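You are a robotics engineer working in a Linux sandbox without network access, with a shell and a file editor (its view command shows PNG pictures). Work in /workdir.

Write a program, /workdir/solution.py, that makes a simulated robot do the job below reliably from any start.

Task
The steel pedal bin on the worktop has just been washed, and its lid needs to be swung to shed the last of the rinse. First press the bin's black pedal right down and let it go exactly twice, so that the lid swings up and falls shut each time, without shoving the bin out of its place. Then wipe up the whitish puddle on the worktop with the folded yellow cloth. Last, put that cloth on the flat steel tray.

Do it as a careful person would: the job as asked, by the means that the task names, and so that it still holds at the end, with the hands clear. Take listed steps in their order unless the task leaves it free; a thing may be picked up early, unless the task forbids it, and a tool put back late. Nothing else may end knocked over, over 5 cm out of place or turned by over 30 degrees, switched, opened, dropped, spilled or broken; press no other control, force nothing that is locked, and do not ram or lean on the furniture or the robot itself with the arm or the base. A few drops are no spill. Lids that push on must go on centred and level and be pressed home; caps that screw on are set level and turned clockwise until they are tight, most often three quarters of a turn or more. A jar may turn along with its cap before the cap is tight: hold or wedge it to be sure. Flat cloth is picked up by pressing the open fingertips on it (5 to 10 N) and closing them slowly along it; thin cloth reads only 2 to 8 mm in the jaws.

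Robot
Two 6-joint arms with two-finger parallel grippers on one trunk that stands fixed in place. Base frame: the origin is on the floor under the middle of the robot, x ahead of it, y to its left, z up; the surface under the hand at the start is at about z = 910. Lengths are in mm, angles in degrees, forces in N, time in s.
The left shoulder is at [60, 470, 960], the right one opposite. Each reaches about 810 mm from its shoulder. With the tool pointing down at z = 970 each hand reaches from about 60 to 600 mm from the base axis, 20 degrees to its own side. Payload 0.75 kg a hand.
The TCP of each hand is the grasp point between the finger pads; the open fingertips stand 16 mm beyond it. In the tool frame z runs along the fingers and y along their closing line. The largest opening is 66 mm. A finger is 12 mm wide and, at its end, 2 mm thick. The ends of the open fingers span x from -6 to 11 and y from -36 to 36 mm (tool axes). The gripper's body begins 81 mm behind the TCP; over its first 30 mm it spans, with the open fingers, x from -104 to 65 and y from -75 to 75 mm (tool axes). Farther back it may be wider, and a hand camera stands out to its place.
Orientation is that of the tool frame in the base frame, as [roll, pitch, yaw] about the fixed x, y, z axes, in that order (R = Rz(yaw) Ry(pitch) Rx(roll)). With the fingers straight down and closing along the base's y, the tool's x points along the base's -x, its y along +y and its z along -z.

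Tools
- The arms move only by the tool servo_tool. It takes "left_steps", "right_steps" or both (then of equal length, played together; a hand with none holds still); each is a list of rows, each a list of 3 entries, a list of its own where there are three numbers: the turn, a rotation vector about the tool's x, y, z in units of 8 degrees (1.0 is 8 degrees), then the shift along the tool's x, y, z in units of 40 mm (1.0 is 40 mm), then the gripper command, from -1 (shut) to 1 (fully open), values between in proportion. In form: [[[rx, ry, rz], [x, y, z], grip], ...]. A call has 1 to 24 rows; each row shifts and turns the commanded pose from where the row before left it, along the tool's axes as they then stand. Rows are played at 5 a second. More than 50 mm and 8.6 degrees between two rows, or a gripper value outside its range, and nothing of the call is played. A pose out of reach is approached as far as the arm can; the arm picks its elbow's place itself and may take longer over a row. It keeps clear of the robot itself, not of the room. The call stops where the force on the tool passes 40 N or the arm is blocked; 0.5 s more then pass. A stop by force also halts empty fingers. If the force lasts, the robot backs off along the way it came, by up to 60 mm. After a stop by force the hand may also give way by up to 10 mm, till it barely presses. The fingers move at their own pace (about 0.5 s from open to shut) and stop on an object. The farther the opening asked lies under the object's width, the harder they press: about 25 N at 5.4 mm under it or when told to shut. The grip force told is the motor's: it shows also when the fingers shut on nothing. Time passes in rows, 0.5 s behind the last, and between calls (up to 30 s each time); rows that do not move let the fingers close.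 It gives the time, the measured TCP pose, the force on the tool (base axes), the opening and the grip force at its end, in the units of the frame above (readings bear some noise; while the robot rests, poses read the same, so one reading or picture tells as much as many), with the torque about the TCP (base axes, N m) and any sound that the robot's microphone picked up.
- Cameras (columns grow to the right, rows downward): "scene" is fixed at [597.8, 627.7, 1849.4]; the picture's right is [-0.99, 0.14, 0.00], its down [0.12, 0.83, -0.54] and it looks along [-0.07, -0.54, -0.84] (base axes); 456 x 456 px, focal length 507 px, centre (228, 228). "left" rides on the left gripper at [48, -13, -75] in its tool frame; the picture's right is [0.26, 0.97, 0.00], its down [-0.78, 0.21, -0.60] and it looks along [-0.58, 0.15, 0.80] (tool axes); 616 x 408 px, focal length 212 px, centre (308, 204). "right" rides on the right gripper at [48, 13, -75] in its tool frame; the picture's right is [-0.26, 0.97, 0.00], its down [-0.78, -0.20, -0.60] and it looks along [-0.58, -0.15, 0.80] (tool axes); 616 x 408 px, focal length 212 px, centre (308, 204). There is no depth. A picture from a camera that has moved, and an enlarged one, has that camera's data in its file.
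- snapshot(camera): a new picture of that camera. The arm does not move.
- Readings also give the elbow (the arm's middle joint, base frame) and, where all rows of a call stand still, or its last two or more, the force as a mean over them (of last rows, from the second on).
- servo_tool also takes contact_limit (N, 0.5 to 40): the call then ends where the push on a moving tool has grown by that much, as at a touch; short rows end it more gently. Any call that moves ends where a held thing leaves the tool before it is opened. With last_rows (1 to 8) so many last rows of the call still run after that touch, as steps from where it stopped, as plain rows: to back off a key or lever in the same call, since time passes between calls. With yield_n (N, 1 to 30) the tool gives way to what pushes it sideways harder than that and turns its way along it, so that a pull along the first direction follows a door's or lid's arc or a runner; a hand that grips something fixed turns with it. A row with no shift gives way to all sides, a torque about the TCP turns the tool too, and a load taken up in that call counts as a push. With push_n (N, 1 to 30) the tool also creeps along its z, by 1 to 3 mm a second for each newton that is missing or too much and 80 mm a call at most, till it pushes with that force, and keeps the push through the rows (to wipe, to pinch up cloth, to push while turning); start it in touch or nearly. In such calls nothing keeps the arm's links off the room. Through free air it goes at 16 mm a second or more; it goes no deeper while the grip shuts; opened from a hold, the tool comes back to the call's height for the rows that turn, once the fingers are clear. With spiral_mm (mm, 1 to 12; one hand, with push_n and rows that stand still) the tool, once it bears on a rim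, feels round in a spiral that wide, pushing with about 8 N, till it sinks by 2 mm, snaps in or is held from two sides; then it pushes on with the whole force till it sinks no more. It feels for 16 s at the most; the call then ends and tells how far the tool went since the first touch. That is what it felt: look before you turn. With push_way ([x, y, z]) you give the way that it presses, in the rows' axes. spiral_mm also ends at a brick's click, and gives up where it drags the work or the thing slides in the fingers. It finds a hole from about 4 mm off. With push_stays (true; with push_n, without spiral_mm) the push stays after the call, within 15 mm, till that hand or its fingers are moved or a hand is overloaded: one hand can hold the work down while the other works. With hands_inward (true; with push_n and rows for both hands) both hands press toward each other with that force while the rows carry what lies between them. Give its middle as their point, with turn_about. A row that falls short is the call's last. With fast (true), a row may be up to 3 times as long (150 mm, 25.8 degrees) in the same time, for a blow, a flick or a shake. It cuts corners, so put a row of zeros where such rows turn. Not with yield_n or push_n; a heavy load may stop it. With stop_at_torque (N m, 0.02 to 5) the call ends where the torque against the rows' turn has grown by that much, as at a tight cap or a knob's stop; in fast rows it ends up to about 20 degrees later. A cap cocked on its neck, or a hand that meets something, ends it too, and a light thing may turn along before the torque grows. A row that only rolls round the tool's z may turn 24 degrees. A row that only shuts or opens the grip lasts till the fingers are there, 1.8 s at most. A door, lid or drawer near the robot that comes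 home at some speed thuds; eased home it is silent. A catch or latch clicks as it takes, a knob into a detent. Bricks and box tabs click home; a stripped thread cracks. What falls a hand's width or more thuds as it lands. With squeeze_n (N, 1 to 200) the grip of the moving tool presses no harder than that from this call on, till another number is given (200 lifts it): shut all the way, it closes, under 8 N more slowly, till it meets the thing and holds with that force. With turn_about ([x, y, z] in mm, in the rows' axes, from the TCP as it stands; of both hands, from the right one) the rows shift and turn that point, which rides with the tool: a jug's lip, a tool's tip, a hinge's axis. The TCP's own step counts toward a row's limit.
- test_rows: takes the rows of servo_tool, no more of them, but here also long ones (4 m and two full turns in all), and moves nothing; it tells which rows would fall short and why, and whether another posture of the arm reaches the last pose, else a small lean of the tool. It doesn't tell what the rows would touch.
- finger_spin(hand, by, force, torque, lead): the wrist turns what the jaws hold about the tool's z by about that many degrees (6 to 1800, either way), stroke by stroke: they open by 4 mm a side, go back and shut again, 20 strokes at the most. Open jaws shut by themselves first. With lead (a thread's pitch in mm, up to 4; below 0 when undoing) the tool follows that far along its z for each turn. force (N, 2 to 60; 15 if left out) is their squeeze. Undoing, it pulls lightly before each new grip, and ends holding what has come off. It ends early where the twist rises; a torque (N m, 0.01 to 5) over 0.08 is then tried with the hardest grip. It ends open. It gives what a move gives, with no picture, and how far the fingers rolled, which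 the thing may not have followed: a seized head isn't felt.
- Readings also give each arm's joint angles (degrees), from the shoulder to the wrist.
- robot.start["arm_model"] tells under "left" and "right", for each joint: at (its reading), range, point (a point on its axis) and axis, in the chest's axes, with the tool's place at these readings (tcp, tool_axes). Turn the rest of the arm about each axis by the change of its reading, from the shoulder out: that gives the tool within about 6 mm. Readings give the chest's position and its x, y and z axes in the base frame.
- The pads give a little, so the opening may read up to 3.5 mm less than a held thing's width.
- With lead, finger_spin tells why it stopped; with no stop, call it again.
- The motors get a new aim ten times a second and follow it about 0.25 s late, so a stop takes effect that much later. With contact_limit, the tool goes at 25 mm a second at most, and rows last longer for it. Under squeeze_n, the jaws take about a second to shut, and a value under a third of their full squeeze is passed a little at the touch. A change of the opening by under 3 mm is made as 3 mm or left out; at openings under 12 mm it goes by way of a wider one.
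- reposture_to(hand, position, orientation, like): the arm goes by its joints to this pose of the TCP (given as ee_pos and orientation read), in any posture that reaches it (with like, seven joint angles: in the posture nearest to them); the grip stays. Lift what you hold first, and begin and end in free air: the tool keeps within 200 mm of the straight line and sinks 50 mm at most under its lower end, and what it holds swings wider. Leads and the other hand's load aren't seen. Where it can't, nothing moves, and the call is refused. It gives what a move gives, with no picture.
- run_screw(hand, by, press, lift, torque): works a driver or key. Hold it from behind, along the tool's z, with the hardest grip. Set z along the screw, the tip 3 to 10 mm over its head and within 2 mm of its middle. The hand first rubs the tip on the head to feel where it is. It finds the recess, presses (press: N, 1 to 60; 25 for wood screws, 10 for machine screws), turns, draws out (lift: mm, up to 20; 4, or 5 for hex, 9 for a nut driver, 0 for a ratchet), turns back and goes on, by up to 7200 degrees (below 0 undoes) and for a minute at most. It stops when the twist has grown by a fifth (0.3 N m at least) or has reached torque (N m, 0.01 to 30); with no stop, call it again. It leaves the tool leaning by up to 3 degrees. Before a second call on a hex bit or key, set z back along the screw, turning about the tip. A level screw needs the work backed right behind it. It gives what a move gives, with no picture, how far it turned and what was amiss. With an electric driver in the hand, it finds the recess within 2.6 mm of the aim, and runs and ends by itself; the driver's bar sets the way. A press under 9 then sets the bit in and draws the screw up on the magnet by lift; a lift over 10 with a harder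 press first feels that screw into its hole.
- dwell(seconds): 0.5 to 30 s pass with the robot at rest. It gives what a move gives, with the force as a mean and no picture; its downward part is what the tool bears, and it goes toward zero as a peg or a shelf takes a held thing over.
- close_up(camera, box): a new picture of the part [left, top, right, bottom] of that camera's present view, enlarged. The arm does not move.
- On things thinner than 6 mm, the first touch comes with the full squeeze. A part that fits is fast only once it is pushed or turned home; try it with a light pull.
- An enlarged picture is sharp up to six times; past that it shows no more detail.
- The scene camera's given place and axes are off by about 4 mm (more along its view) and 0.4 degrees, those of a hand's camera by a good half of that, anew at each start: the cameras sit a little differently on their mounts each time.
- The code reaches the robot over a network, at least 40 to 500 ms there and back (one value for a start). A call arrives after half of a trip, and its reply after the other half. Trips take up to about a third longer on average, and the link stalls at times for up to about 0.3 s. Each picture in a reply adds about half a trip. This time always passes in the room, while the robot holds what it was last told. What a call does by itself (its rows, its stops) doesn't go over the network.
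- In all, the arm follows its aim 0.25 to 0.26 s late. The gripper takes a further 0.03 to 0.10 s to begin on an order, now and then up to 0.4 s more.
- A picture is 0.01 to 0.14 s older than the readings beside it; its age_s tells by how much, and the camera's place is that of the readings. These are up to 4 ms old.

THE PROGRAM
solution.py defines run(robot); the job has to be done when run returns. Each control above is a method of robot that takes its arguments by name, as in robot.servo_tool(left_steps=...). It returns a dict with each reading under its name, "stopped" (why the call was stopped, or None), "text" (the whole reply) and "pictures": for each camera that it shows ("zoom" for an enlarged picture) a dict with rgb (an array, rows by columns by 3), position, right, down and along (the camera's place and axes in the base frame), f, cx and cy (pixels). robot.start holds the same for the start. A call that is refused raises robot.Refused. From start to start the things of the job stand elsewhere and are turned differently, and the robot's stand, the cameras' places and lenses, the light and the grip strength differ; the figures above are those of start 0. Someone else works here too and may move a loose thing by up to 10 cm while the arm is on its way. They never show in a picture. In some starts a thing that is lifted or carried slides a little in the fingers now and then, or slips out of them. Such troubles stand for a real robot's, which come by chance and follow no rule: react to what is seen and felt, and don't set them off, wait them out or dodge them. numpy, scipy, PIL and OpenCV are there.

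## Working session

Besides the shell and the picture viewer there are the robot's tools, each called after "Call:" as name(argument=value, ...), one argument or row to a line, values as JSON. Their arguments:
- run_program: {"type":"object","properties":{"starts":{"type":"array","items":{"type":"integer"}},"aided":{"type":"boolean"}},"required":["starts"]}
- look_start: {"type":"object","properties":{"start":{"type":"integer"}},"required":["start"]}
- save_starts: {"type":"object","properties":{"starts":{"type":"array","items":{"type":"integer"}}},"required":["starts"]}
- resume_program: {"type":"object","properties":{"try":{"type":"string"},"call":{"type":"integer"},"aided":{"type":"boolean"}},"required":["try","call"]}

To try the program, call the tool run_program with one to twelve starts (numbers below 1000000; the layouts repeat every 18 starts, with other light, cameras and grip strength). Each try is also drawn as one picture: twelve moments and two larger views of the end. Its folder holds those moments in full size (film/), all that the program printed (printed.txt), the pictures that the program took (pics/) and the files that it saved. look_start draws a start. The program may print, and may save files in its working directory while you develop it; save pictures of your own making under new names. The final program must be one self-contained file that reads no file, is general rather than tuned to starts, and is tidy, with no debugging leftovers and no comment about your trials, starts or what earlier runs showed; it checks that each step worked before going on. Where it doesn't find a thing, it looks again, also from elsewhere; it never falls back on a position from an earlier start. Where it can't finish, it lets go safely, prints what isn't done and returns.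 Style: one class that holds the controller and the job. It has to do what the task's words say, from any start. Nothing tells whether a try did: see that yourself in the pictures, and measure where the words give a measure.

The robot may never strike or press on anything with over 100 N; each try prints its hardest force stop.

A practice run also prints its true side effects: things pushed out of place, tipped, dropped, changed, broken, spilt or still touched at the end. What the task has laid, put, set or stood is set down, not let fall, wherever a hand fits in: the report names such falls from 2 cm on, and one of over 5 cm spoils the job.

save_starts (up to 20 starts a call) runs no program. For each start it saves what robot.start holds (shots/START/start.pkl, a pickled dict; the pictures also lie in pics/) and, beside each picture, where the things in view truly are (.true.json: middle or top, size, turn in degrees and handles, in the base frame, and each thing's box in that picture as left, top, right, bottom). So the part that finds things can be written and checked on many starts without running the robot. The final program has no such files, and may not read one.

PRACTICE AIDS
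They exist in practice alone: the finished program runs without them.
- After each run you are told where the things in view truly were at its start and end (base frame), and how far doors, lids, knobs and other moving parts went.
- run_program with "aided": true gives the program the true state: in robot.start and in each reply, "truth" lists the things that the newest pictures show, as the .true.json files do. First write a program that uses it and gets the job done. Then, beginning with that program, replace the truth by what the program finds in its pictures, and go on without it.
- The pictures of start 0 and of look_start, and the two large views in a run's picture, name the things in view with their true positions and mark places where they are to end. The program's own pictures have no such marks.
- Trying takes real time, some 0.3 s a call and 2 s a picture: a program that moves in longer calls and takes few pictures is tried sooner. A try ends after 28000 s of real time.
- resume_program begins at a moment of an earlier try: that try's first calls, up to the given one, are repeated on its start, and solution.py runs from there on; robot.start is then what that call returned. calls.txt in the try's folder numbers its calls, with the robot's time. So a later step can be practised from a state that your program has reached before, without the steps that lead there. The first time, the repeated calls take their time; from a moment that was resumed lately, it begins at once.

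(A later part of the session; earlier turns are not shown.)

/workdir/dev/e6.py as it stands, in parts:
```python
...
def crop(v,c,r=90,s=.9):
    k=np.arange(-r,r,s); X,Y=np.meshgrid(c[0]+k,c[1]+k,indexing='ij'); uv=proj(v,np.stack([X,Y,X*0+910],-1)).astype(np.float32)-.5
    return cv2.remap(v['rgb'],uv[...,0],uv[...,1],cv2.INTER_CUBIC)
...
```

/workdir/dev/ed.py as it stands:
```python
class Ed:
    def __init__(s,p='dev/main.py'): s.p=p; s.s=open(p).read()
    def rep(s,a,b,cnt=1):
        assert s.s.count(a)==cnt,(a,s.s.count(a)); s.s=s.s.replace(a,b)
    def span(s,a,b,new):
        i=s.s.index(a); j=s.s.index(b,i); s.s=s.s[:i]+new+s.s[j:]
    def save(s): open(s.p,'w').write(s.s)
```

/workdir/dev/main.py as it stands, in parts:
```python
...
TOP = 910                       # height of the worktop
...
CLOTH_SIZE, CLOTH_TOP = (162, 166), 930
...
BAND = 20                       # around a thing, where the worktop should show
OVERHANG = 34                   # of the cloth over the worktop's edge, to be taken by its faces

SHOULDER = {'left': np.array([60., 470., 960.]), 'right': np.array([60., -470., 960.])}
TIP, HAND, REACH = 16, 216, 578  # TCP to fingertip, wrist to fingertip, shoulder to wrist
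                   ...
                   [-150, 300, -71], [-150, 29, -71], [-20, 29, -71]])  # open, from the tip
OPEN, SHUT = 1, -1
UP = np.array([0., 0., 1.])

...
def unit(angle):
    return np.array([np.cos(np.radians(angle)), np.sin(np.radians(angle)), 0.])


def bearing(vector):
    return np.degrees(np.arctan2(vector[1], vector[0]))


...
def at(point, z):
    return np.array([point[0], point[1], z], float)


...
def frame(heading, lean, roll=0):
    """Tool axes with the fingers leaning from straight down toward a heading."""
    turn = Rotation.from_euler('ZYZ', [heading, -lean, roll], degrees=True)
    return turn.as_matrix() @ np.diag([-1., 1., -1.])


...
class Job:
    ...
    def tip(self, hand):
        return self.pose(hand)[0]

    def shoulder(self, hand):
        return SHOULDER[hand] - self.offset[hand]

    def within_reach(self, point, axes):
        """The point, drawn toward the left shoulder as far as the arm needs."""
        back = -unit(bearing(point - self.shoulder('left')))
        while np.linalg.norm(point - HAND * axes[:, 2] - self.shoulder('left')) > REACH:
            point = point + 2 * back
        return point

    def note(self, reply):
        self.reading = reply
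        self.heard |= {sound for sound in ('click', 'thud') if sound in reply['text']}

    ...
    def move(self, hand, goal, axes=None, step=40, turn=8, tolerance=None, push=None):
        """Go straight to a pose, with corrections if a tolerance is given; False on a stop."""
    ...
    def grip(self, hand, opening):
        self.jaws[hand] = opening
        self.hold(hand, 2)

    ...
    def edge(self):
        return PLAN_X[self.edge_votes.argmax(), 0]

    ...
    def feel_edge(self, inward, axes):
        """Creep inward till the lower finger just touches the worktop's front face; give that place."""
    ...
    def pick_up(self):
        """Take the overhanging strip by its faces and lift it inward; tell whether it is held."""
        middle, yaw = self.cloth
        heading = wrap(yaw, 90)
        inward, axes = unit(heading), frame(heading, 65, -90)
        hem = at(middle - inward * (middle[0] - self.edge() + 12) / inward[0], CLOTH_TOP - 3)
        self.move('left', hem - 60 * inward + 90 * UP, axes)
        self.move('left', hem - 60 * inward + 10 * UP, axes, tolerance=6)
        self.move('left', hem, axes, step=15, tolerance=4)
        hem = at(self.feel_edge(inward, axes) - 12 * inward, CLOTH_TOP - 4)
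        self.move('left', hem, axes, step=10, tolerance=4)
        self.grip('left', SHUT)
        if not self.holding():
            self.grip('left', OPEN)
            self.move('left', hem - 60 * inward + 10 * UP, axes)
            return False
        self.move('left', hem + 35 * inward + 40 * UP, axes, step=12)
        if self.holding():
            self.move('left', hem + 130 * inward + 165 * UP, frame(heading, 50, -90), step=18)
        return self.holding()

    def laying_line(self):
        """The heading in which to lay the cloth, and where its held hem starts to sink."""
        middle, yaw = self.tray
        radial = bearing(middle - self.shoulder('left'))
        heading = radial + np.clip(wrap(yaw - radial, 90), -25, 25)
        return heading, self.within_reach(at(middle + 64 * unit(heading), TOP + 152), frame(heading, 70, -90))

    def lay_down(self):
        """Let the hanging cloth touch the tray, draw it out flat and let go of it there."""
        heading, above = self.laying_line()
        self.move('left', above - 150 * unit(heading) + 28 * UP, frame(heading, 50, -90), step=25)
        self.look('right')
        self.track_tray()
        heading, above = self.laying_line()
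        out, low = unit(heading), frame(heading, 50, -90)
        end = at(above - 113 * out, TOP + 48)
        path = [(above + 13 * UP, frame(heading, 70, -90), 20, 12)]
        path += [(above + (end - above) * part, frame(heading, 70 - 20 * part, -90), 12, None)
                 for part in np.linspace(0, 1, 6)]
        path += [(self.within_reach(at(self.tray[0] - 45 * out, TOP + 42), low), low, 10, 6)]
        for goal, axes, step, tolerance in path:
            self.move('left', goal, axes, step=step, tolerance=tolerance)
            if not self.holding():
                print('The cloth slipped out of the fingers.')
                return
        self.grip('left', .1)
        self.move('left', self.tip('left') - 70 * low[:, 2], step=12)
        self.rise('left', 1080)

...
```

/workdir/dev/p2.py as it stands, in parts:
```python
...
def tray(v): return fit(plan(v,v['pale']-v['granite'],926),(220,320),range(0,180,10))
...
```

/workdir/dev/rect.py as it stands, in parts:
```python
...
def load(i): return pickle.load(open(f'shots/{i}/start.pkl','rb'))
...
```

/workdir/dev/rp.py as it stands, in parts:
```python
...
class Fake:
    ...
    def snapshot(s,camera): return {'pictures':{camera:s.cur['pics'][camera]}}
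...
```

```bash
cd /workdir && awk '/> lay_down/{n++} n==2' runs/026_start108/log.txt | sed "s/{.*}//"; ls runs/026_start108/pics | tail -12; tail -22 runs/026_start108/calls.txt;  awk '/> lay_down/{n++} n==1' runs/021_start108/log.txt | sed "s/{.*}//"
```

```text
t195 > lay_down
t198     play left 11 None [ 601.  215. 1086.] F [-16.  10.  -6.] w 19.7  
t198 look 16 ('right',) [array([-7.,  0.])] edge 245.0
t198   fit (220, 320) [753. 193.] 10 1.66
t201     play left 8 None [ 754.  219. 1072.] F [-22.  13.  -4.] w 19.7  
t202     play left 1 None [ 757.  219. 1054.] F [ 16. -10.   2.] w 19.7  
t203     play left 3 None [ 733.  225. 1025.] F [ 26. -15.  -1.] w 19.7  
t204     play left 3 None [ 709.  218. 1022.] F [ 23. -12.  -1.] w 19.7  
t206     play left 3 None [ 684.  218. 1002.] F [ 21. -11.  -2.] w 19.7  
t207     play left 3 None [666. 222. 988.] F [18. -8.  0.] w 19.7  
t208     play left 4 None [638. 214. 951.] F [ 18. -12.  -4.] w 19.7  
t211     play left 8 None [700. 192. 972.] F [-23.  14.  -3.] w 19.7  
t212     play left 3 None [707. 193. 952.] F [-25.  15.  -3.] w 19.7  
t213     play left 2 None [708. 193. 952.] F [-23.  14.  -2.] w 36.8  
t215     play left 6 None [656. 190. 976.] F [ 21. -13.  -2.] w 36.8  
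t217     play left 5 None [ 653.  192. 1083.] F [-6.  6. -8.] w 36.8  
t217 < lay_down 
t219     play left 10 None [ 560.  274. 1165.] F [ 23. -11.  13.] w 65.8  
t219 look 17 ('left', 'right') [array([-5., -5.]), array([-7.,  0.])] edge 245.0
t219   fit (220, 320) [717. 182.] 14 1.7
t219   fit (162, 166) [761. 194.] 86 1.85
t219 < put_on_tray share0.90
151_left.json
151_left.png
170_zoom.json
170_zoom.png
171_right.json
171_right.png
187_zoom.json
187_zoom.png
188_left.json
188_left.png
189_right.json
189_right.png
140 190.7 s servo_tool
141 192.3 s servo_tool
142 195.0 s servo_tool
143 197.8 s servo_tool
144 198.0 s close_up
145 198.3 s snapshot
146 201.1 s servo_tool
147 201.9 s servo_tool
148 203.2 s servo_tool
149 204.4 s servo_tool
150 205.7 s servo_tool
151 207.1 s servo_tool
152 208.5 s servo_tool
153 210.8 s servo_tool
154 212.0 s servo_tool
155 213.3 s servo_tool
156 215.1 s servo_tool
157 216.8 s servo_tool
158 219.4 s servo_tool
159 219.6 s close_up
160 219.9 s snapshot
161 220.3 s snapshot
t131 > lay_down
t134     play left 11 None [ 601.  217. 1099.] F [-16.  11.  -6.] w 19.7  
t134 look 12 ('right',) [array([-7.,  0.])] edge 245.0
t134   fit (220, 320) [753. 195.] 10 1.65
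t137     play left 8 None [ 755.  221. 1071.] F [-24.  13.  -4.] w 19.7  
t138     play left 1 None [ 757.  221. 1060.] F [11. -7.  4.] w 19.7  
t140     play left 3 None [ 733.  222. 1020.] F [ 25. -14.  -0.] w 19.7  
t141     play left 3 None [ 709.  218. 1023.] F [ 23. -13.  -2.] w 19.7  
t142     play left 3 None [ 684.  218. 1001.] F [ 21. -12.  -3.] w 19.7  
t143     play left 3 None [665. 221. 988.] F [19. -9.  1.] w 19.7  
t145     play left 4 None [639. 214. 963.] F [10. -6.  0.] w 19.7  
t147     play left 7 None [696. 190. 959.] F [-22.  13.  -2.] w 19.7  
t148     play left 2 None [703. 193. 953.] F [-26.  14.  -2.] w 19.7  
t149     play left 2 None [704. 194. 953.] F [-22.  15.  -2.] w 35.7  
t151     play left 6 None [654. 192. 976.] F [ 21. -14.  -2.] w 35.7  
t153     play left 5 None [ 651.  193. 1091.] F [-13.   9.  -9.] w 35.7  
t153 < lay_down 
t155     play left 10 None [ 560.  273. 1159.] F [ 22. -10.  13.] w 65.8  
t155 look 13 ('left', 'right') [array([-6., -4.]), array([-7.,  0.])] edge 245.0
t155   fit (220, 320) [749. 194.] 11 1.75
t155   fit (162, 166) [754. 197.] 0 1.91
t155 < put_on_tray share1.00
```

```bash
cd /workdir && cat dev/main.py > solution.py && cat >> solution.py <<'E'
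np.set_printoptions(suppress=True,precision=0)
class D(Job):
    def play(s,hand,rows,push=None):
        r=super().play(hand,rows,push)
        t=s.robot.snapshot(camera='right'); 
        print(s.tip('left'), [(x['centre'],x['yaw'],x.get('foot_top_z')) for x in t['truth'] if 'tray' in x['name'] or 'cloth' in x['name']])
        return r
    def look(s,*a): pass
    def track_tray(s): pass
def run(robot):
    j=D(robot); j.offset['left']=np.array([-5.,-5,0]); j.jaws['left']=SHUT; j.tray=(np.array([753.,193,910]),10)
    j.lay_down()
E
```

```text
(no output)
```

Call:
resume_program(
  try="runs/026_start108",
  call=142,
  aided=true,
)

```text
start 108: the program ran to its end; ended at 221 s after 30 calls; force stops 0; side effects: none; picture: runs/027_start108/film.png
truly, at the start (base frame, mm): pedal middle [550.0, -150.0, 949.0], turned to -0.0 degrees (shut 0.0, open 6.0); folded cleaning cloth middle [476.0, 197.0, 920.0], turned -95.0 degrees; steel serving tray middle [747.0, 191.0, 919.0], turned -169.0 degrees; microwave door middle [527.0, -914.0, 1064.0], turned to 0.0 degrees (shut 0.0, open 100.0); cutlery drawer middle [553.0, -776.0, 757.0], slid to 0.0 (shut 0.0, open 360.0)
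truly, at the end (base frame, mm): pedal middle [550.0, -150.0, 949.0], turned to -0.0 degrees (shut 0.0, open 6.0); folded cleaning cloth middle [757.0, 182.0, 932.0], turned -94.0 degrees; steel serving tray middle [738.0, 191.0, 919.0], turned -168.0 degrees; rubbing alcohol bottle cap middle [851.0, 460.0, 1103.0], turned -95.0 degrees; pedal bin lid middle [699.0, -150.0, 1273.0], turned to -0.0 degrees (shut 0.0, open 94.0); pedal bin middle [700.0, -150.0, 1082.0], turned -90.0 degrees; rubbing alcohol bottle middle [851.0, 460.0, 1009.0], turned -95.0 degrees
truly, parts that move: pedal turns from 0 (shut) to 6 (open) degrees: -0 at the start, -0 to 6.5 on the way, -0 at the end; microwave door turns from 0 (shut) to 100 (open) degrees: 0 at the start, 0 to 0 on the way, 0 at the end; cutlery drawer slides from 0 (shut) to 360 (open) mm: 0 at the start, 0 to 0 on the way, 0 at the end; pedal bin lid turns from 0 (shut) to 94 (open) degrees: -0 at the start, -0 to 42 on the way, -0 at the end
[ 598.  214. 1088.] [([598.0, 213.0, 1027.0], -93.0, [936.0, 1117.0]), ([747.0, 191.0, 919.0], -169.0, [910.0, 928.0])]
[ 750.  220. 1072.] [([756.0, 218.0, 1012.0], -91.0, [928.0, 1096.0]), ([747.0, 191.0, 919.0], -169.0, [910.0, 928.0])]
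[ 753.  219. 1059.] [([758.0, 217.0, 999.0], -91.0, [915.0, 1083.0]), ([747.0, 191.0, 919.0], -169.0, [910.0, 928.0])]
[ 730.  223. 1020.] [([767.0, 217.0, 970.0], -93.0, [896.0, 1044.0]), ([747.0, 191.0, 919.0], -169.0, [910.0, 928.0])]
[ 705.  218. 1022.] [([734.0, 213.0, 971.0], -93.0, [895.0, 1046.0]), ([747.0, 191.0, 919.0], -169.0, [910.0, 928.0])]
[ 682.  218. 1002.] [([727.0, 213.0, 962.0], -93.0, [898.0, 1026.0]), ([747.0, 191.0, 919.0], -169.0, [910.0, 928.0])]
[661. 222. 992.] [([713.0, 215.0, 957.0], -93.0, [896.0, 1017.0]), ([747.0, 191.0, 919.0], -169.0, [910.0, 928.0])]
[648. 226. 996.] [([697.0, 219.0, 958.0], -91.0, [895.0, 1020.0]), ([747.0, 191.0, 919.0], -169.0, [910.0, 928.0])]
[692. 175. 944.] [([744.0, 171.0, 941.0], -93.0, [912.0, 970.0]), ([739.0, 191.0, 919.0], -168.0, [910.0, 928.0])]
[704. 182. 944.] [([755.0, 174.0, 939.0], -94.0, [910.0, 967.0]), ([739.0, 191.0, 919.0], -168.0, [910.0, 928.0])]
[707. 189. 944.] [([758.0, 182.0, 938.0], -94.0, [909.0, 968.0]), ([739.0, 191.0, 919.0], -168.0, [910.0, 928.0])]
[710. 199. 937.] [([758.0, 182.0, 932.0], -94.0, [908.0, 956.0]), ([739.0, 191.0, 919.0], -168.0, [910.0, 928.0])]
[658. 198. 955.] [([757.0, 182.0, 932.0], -94.0, [908.0, 956.0]), ([738.0, 191.0, 919.0], -168.0, [910.0, 928.0])]
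[ 652.  201. 1102.] [([757.0, 182.0, 932.0], -94.0, [908.0, 956.0]), ([738.0, 191.0, 919.0], -168.0, [910.0, 928.0])]
[ 656.  197. 1081.] [([757.0, 182.0, 932.0], -94.0, [908.0, 956.0]), ([738.0, 191.0, 919.0], -168.0, [910.0, 928.0])]
```

```bash
cd /workdir && python - <<'E'
import glob,json,numpy as np
from PIL import Image,ImageDraw
fs=sorted(glob.glob('runs/027_start108/pics/*right.png'))
fs=[f for f in fs if int(f.split('/')[-1][:3])>160][-15:]
print(len(fs)); 
j=json.load(open(fs[0].replace('.png','.json'))); print(j)
M=Image.new('RGB',(5*320,3*260))
for k,f in enumerate(fs):
    im=Image.open(f).convert('RGB'); a=np.array(im).astype(int)
    if k==1:
        m=(a[...,1]-a[...,2]>70); ys,xs=np.nonzero(m); c=(np.median(xs),np.median(ys)); print(c)
for k,f in enumerate(fs):
    im=Image.open(f).convert('RGB').crop((c[0]-80,c[1]-75,c[0]+80,c[1]+55)).resize((320,260),Image.LANCZOS).rotate(180)
    ImageDraw.Draw(im).text((3,3),str(k),fill=(0,255,255)); M.paste(im,(320*(k%5),260*(k//5)))
M.save('t.png')
E
```

```text
15
{'position': [275.8, -196.7, 1238.9], 'right': [-0.6199, 0.7622, 0.1864], 'down': [0.2196, -0.0596, 0.9738], 'along': [0.7534, 0.6445, -0.1304], 'f': 212.0, 'cx': 308.0, 'cy': 204.0, 'age_s': 0.121}
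(np.float64(298.0), np.float64(160.0))
```

View /workdir/t.png

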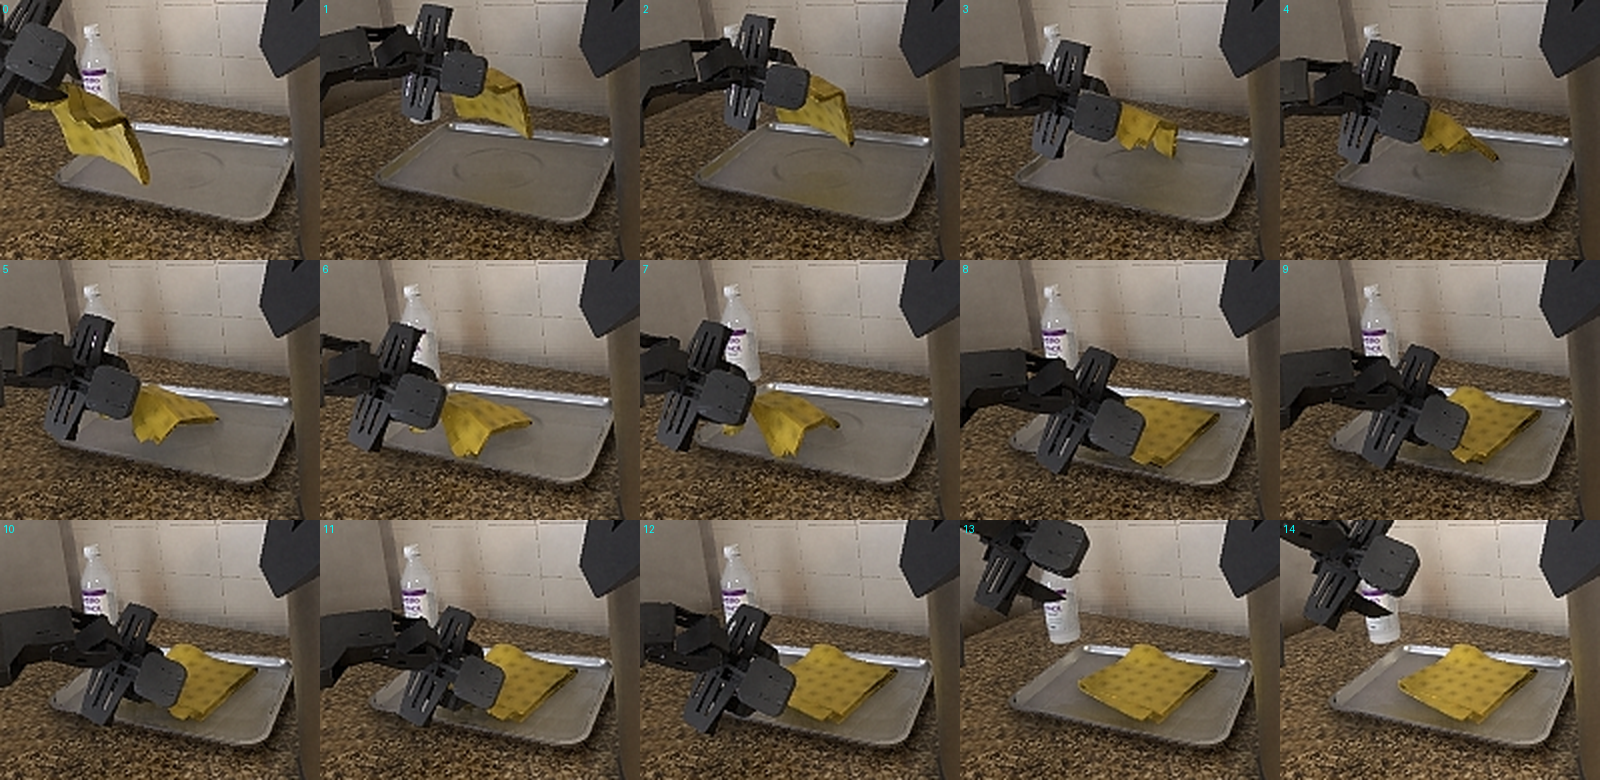

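```bash
cd /workdir && cat > dev/lay.py <<'E'
np.set_printoptions(suppress=True,precision=0)
class D(Job):
    def play(s,hand,rows,push=None):
        r=super().play(hand,rows,push)
        t=s.robot.snapshot(camera='right'); 
        print(s.tip('left'), *[(x['centre'],x['yaw']) for x in t['truth'] if 'tray' in x['name'] or 'cloth' in x['name']])
        return r
    def lay_down(self):
        heading, above = self.laying_line()
        out, low = unit(heading), frame(heading, 50, -90)
        self.move('left', above + 13 * UP, frame(heading, 70, -90), step=20, tolerance=12)
        for back, z, lean in PATH:
            self.move('left', at(above - back * out, TOP + z), frame(heading, lean, -90), step=12)
        self.move('left', self.within_reach(at(self.tray[0] - 45 * out, TOP + 42), low), low, step=10, tolerance=6)
        self.grip('left', .1)
        self.move('left', self.tip('left') - 70 * low[:, 2], step=12)
def run(robot):
    j=D(robot); j.offset['left']=np.array(OFF); j.jaws['left']=SHUT; j.tray=TRAY
    j.lay_down()
E
cat > dev/frames.py <<'E'
import glob,json,sys,numpy as np
from PIL import Image,ImageDraw
d=sorted(glob.glob('runs/*'))[-1] if len(sys.argv)<2 else sys.argv[1]
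fs=sorted(glob.glob(d+'/pics/*right.png'))[-15:]
M=Image.new('RGB',(5*300,((len(fs)+4)//5)*225))
a=np.array(Image.open(fs[-1]).convert('RGB')).astype(int)
m=(a[...,1]-a[...,2]>70); ys,xs=np.nonzero(m); c=(np.median(xs),np.median(ys))
for k,f in enumerate(fs):
    im=Image.open(f).convert('RGB').crop((c[0]-50,c[1]-35,c[0]+70,c[1]+55)).resize((300,225),Image.LANCZOS).rotate(180)
    ImageDraw.Draw(im).text((3,3),str(k),fill=(0,255,255)); M.paste(im,(300*(k%5),225*(k//5)))
M.save('t.png')
E
(cat dev/main.py dev/lay.py; echo 'OFF=[-5.,-5,0]; TRAY=(np.array([753.,193,910]),10); PATH=[(10,135,66),(22,110,60),(36,85,54),(52,65,50),(70,50,50)]') > solution.py
```

```text
(no output)
```

Call:
resume_program(
  try="runs/026_start108",
  call=142,
  aided=true,
)

```text
start 108: the program ran to its end; ended at 214 s after 20 calls; force stops 0; side effects: none; picture: runs/028_start108/film.png
truly, at the start (base frame, mm): pedal middle [550.0, -150.0, 949.0], turned to -0.0 degrees (shut 0.0, open 6.0); folded cleaning cloth middle [476.0, 197.0, 920.0], turned -95.0 degrees; steel serving tray middle [747.0, 191.0, 919.0], turned -169.0 degrees; microwave door middle [527.0, -914.0, 1064.0], turned to 0.0 degrees (shut 0.0, open 100.0); cutlery drawer middle [553.0, -776.0, 757.0], slid to 0.0 (shut 0.0, open 360.0)
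truly, at the end (base frame, mm): pedal middle [550.0, -150.0, 949.0], turned to -0.0 degrees (shut 0.0, open 6.0); folded cleaning cloth middle [749.0, 185.0, 924.0], turned -89.0 degrees; steel serving tray middle [747.0, 191.0, 919.0], turned -169.0 degrees; pedal bin middle [700.0, -150.0, 1082.0], turned -90.0 degrees; rubbing alcohol bottle middle [851.0, 460.0, 1009.0], turned -95.0 degrees; pedal bin lid middle [699.0, -150.0, 1273.0], turned to -0.0 degrees (shut 0.0, open 94.0); towel drawer middle [453.0, 400.0, 757.0], slid to 0.0 (shut 0.0, open 360.0); rubbing alcohol bottle cap middle [851.0, 460.0, 1103.0], turned -95.0 degrees
truly, parts that move: pedal turns from 0 (shut) to 6 (open) degrees: -0 at the start, -0 to -0 on the way, -0 at the end; microwave door turns from 0 (shut) to 100 (open) degrees: 0 at the start, 0 to 0 on the way, 0 at the end; cutlery drawer slides from 0 (shut) to 360 (open) mm: 0 at the start, 0 to 0 on the way, 0 at the end; pedal bin lid turns from 0 (shut) to 94 (open) degrees: -0 at the start, -0 to -0 on the way, -0 at the end; gadget drawer slides from 0 (shut) to 360 (open) mm: 0 at the start, 0 to 0 on the way, 0 at the end; towel drawer slides from 0 (shut) to 360 (open) mm: 0 at the start, 0 to 0 on the way, 0 at the end
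[ 749.  218. 1069.] ([749.0, 215.0, 1012.0], -88.0) ([747.0, 191.0, 919.0], -169.0)
[ 744.  220. 1033.] ([747.0, 217.0, 977.0], -88.0) ([747.0, 191.0, 919.0], -169.0)
[ 729.  222. 1005.] ([760.0, 216.0, 964.0], -88.0) ([747.0, 191.0, 919.0], -169.0)
[714. 220. 996.] ([755.0, 213.0, 960.0], -89.0) ([747.0, 191.0, 919.0], -169.0)
[698. 218. 975.] ([741.0, 213.0, 953.0], -89.0) ([747.0, 191.0, 919.0], -169.0)
[678. 220. 961.] ([721.0, 218.0, 949.0], -89.0) ([747.0, 191.0, 919.0], -169.0)
[705. 191. 975.] ([741.0, 189.0, 957.0], -89.0) ([747.0, 191.0, 919.0], -169.0)
[708. 188. 953.] ([750.0, 185.0, 945.0], -90.0) ([747.0, 191.0, 919.0], -169.0)
[709. 189. 953.] ([749.0, 185.0, 943.0], -89.0) ([747.0, 191.0, 919.0], -169.0)
[658. 185. 975.] ([749.0, 185.0, 924.0], -89.0) ([747.0, 191.0, 919.0], -169.0)
```

```bash
cd /workdir && python dev/frames.py
```

```text
(no output)
```

View /workdir/t.png

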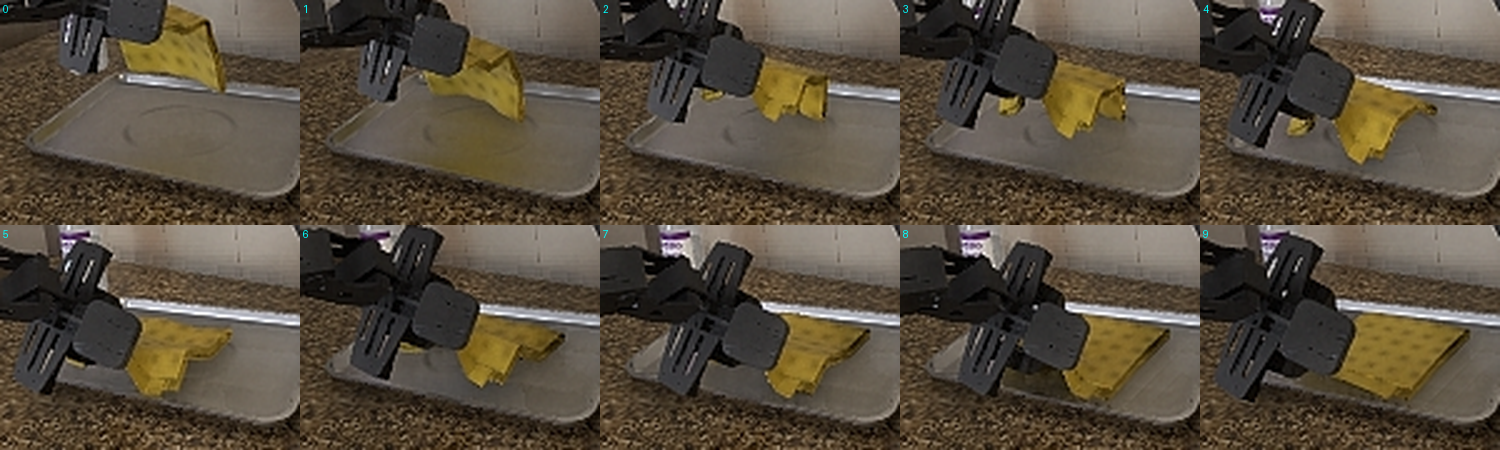

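```bash
cd /workdir && cat > dev/e13.py <<'E'
import glob,re,sys,numpy as np
for d in sorted(sum([glob.glob(f'runs/{p}*') for p in sys.argv[1:]],[])):
    try: L=open(d+'/log.txt').read()
    except: continue
    for m in re.finditer(r'< bring_to_edge (over\S+)(.*?)> lay_down(.*?)< lay_down',L,re.S):
        over=re.findall(r'over\S+',m[0])[-1]; felt=re.findall(r'felt\S+',m[0])
        P=[np.array(x.split(),float) for x in re.findall(r'play left \d+ None \[([^\]]*)\]',m[3])]
        if len(P)>8: print(d[5:],over,felt[-1:] ,' '.join(f'{p[2]-910:.0f}' for p in P[1:-2]))
E
python dev/e13.py 020 021 024 025 026
```

```text
020_start101 over39/10 [] 164 149 112 111 91 68 55 57 42 42
020_start102 over33/-2 [] 161 153 104 112 90 71 49 65 42 42
020_start103 over35/4 [] 161 143 117 110 92 70 49 62 42 42
020_start104 over35/1 [] 163 154 101 112 90 70 50 63 42 43
020_start105 over37/2 [] 166 154 109 110 92 69 48 47 48
020_start114 over27/7 [] 163 146 112 112 90 71 56 56 55 55 55
021_start106 over32/-1 [] 162 155 104 111 91 69 51 64 42 42
021_start107 over40/-9 [] 161 157 105 112 91 68 52 59 42 40
021_start108 over33/-4 [] 161 150 110 113 91 78 53 49 43 43
021_start109 over37/-2 [] 165 146 112 112 90 70 49 63 43 42
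021_start110 over37/1 [] 165 162 97 112 91 68 51 63 42 42
021_start111 over33/-1 [] 166 125 130 115 89 71 48 49 55 48 48
021_start113 over34/6 [] 163 148 113 112 91 70 52 59 42 42
021_start115 over35/1 [] 165 137 117 111 91 70 49 65 42 43
021_start116 over32/1 [] 163 129 126 113 92 70 49 63 42 41
021_start117 over31/1 [] 162 158 100 113 92 70 48 64 42 42
021_start119 over38/1 [] 164 146 115 112 91 69 67 42 41 41
024_start112 over32/-3 ['felt25'] 163 155 106 111 93 69 49 62 41 40
024_start119 over37/3 ['felt25'] 165 157 102 113 91 71 72 35 38 40
024_start120 over31/-10 ['felt12'] 162 150 106 114 90 70 51 63 43 44
024_start121 over34/-4 ['felt0'] 161 146 114 110 92 70 50 63 42 42
024_start122 over36/6 ['felt7'] 165 144 114 110 92 70 48 63 41 42
024_start123 over35/-7 ['felt18'] 166 159 107 112 92 68 48 47 47
025_start102 over31/-0 ['felt14'] 162 145 111 113 88 71 49 64 42 43
025_start106 over40/-8 ['felt18'] 162 158 101 111 92 70 48 66 47 42
026_start104 over30/3 ['felt5'] 163 149 109 114 90 70 48 66 41 42
026_start105 over34/-3 ['felt21'] 165 161 103 112 92 70 61 60 36 36 36
026_start108 over42/-11 ['felt12'] 162 144 115 112 92 78 41 62 42 42
026_start109 over32/8 ['felt15'] 165 154 105 110 92 69 50 63 41 41
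```

```bash
cd /workdir && python - <<'E'
import sys; sys.path.insert(0,'dev')
from ed import Ed
e=Ed()
e.span("    def within_reach(","    def note(",'''    def within_reach(self, point, axes, heading=None):
        """The point, drawn back as far as the left arm needs: against a heading, or toward the shoulder."""
        out = unit(bearing(point - self.shoulder('left')) if heading is None else heading)
        for _ in range(150):
            if np.linalg.norm(point - HAND * axes[:, 2] - self.shoulder('left')) <= REACH:
                return point
            point = point - 2 * out
        raise RuntimeError('a thing lies out of reach')

''')
e.rep("""        return heading, self.within_reach(at(middle + 64 * unit(heading), TOP + 152), frame(heading, 70, -90))
""","""        above = at(middle + 60 * unit(heading), TOP + 152)
        return heading, self.within_reach(above, frame(heading, 70, -90), heading)
""")
e.rep("self.within_reach(at(self.tray[0] - 45 * out, TOP + 42), low), low, 10, 6)","self.within_reach(at(self.tray[0] - 48 * out, TOP + 42), low, heading), low, 10, 6)")
e.rep("above - 113 * out","above - 105 * out")
e.rep("""OVERHANG = 34                   # of the cloth over the worktop's edge, to be taken by its faces
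""","""OVERHANG, BITE = 34, 25         # of the cloth over the worktop's edge, and of the jaws over its hem
""")
e.span("        hem = at(middle - inward","        self.move('left', hem - 60 * inward + 90",'''        to_edge = (middle[0] - self.edge()) / inward[0]
        hem = at(middle - (to_edge + 12) * inward, CLOTH_TOP - 3)
''')
e.rep("""        hem = at(self.feel_edge(inward, axes) - 12 * inward, CLOTH_TOP - 4)
""","""        spare = max(CLOTH_SIZE[1] / 2 - to_edge - BITE, 3)
        hem = at(self.feel_edge(inward, axes) - (FINGER_SWEEP + spare) * inward, CLOTH_TOP - 4)
""")
e.rep("""OPEN, SHUT = 1, -1
""","""FINGER_SWEEP = 9                # how far the leaning lower finger comes forward as it shuts on the cloth
OPEN, SHUT = 1, -1
""")
e.save()
E
cat dev/main.py dev/footer.py > solution.py
```

```text
(no output)
```

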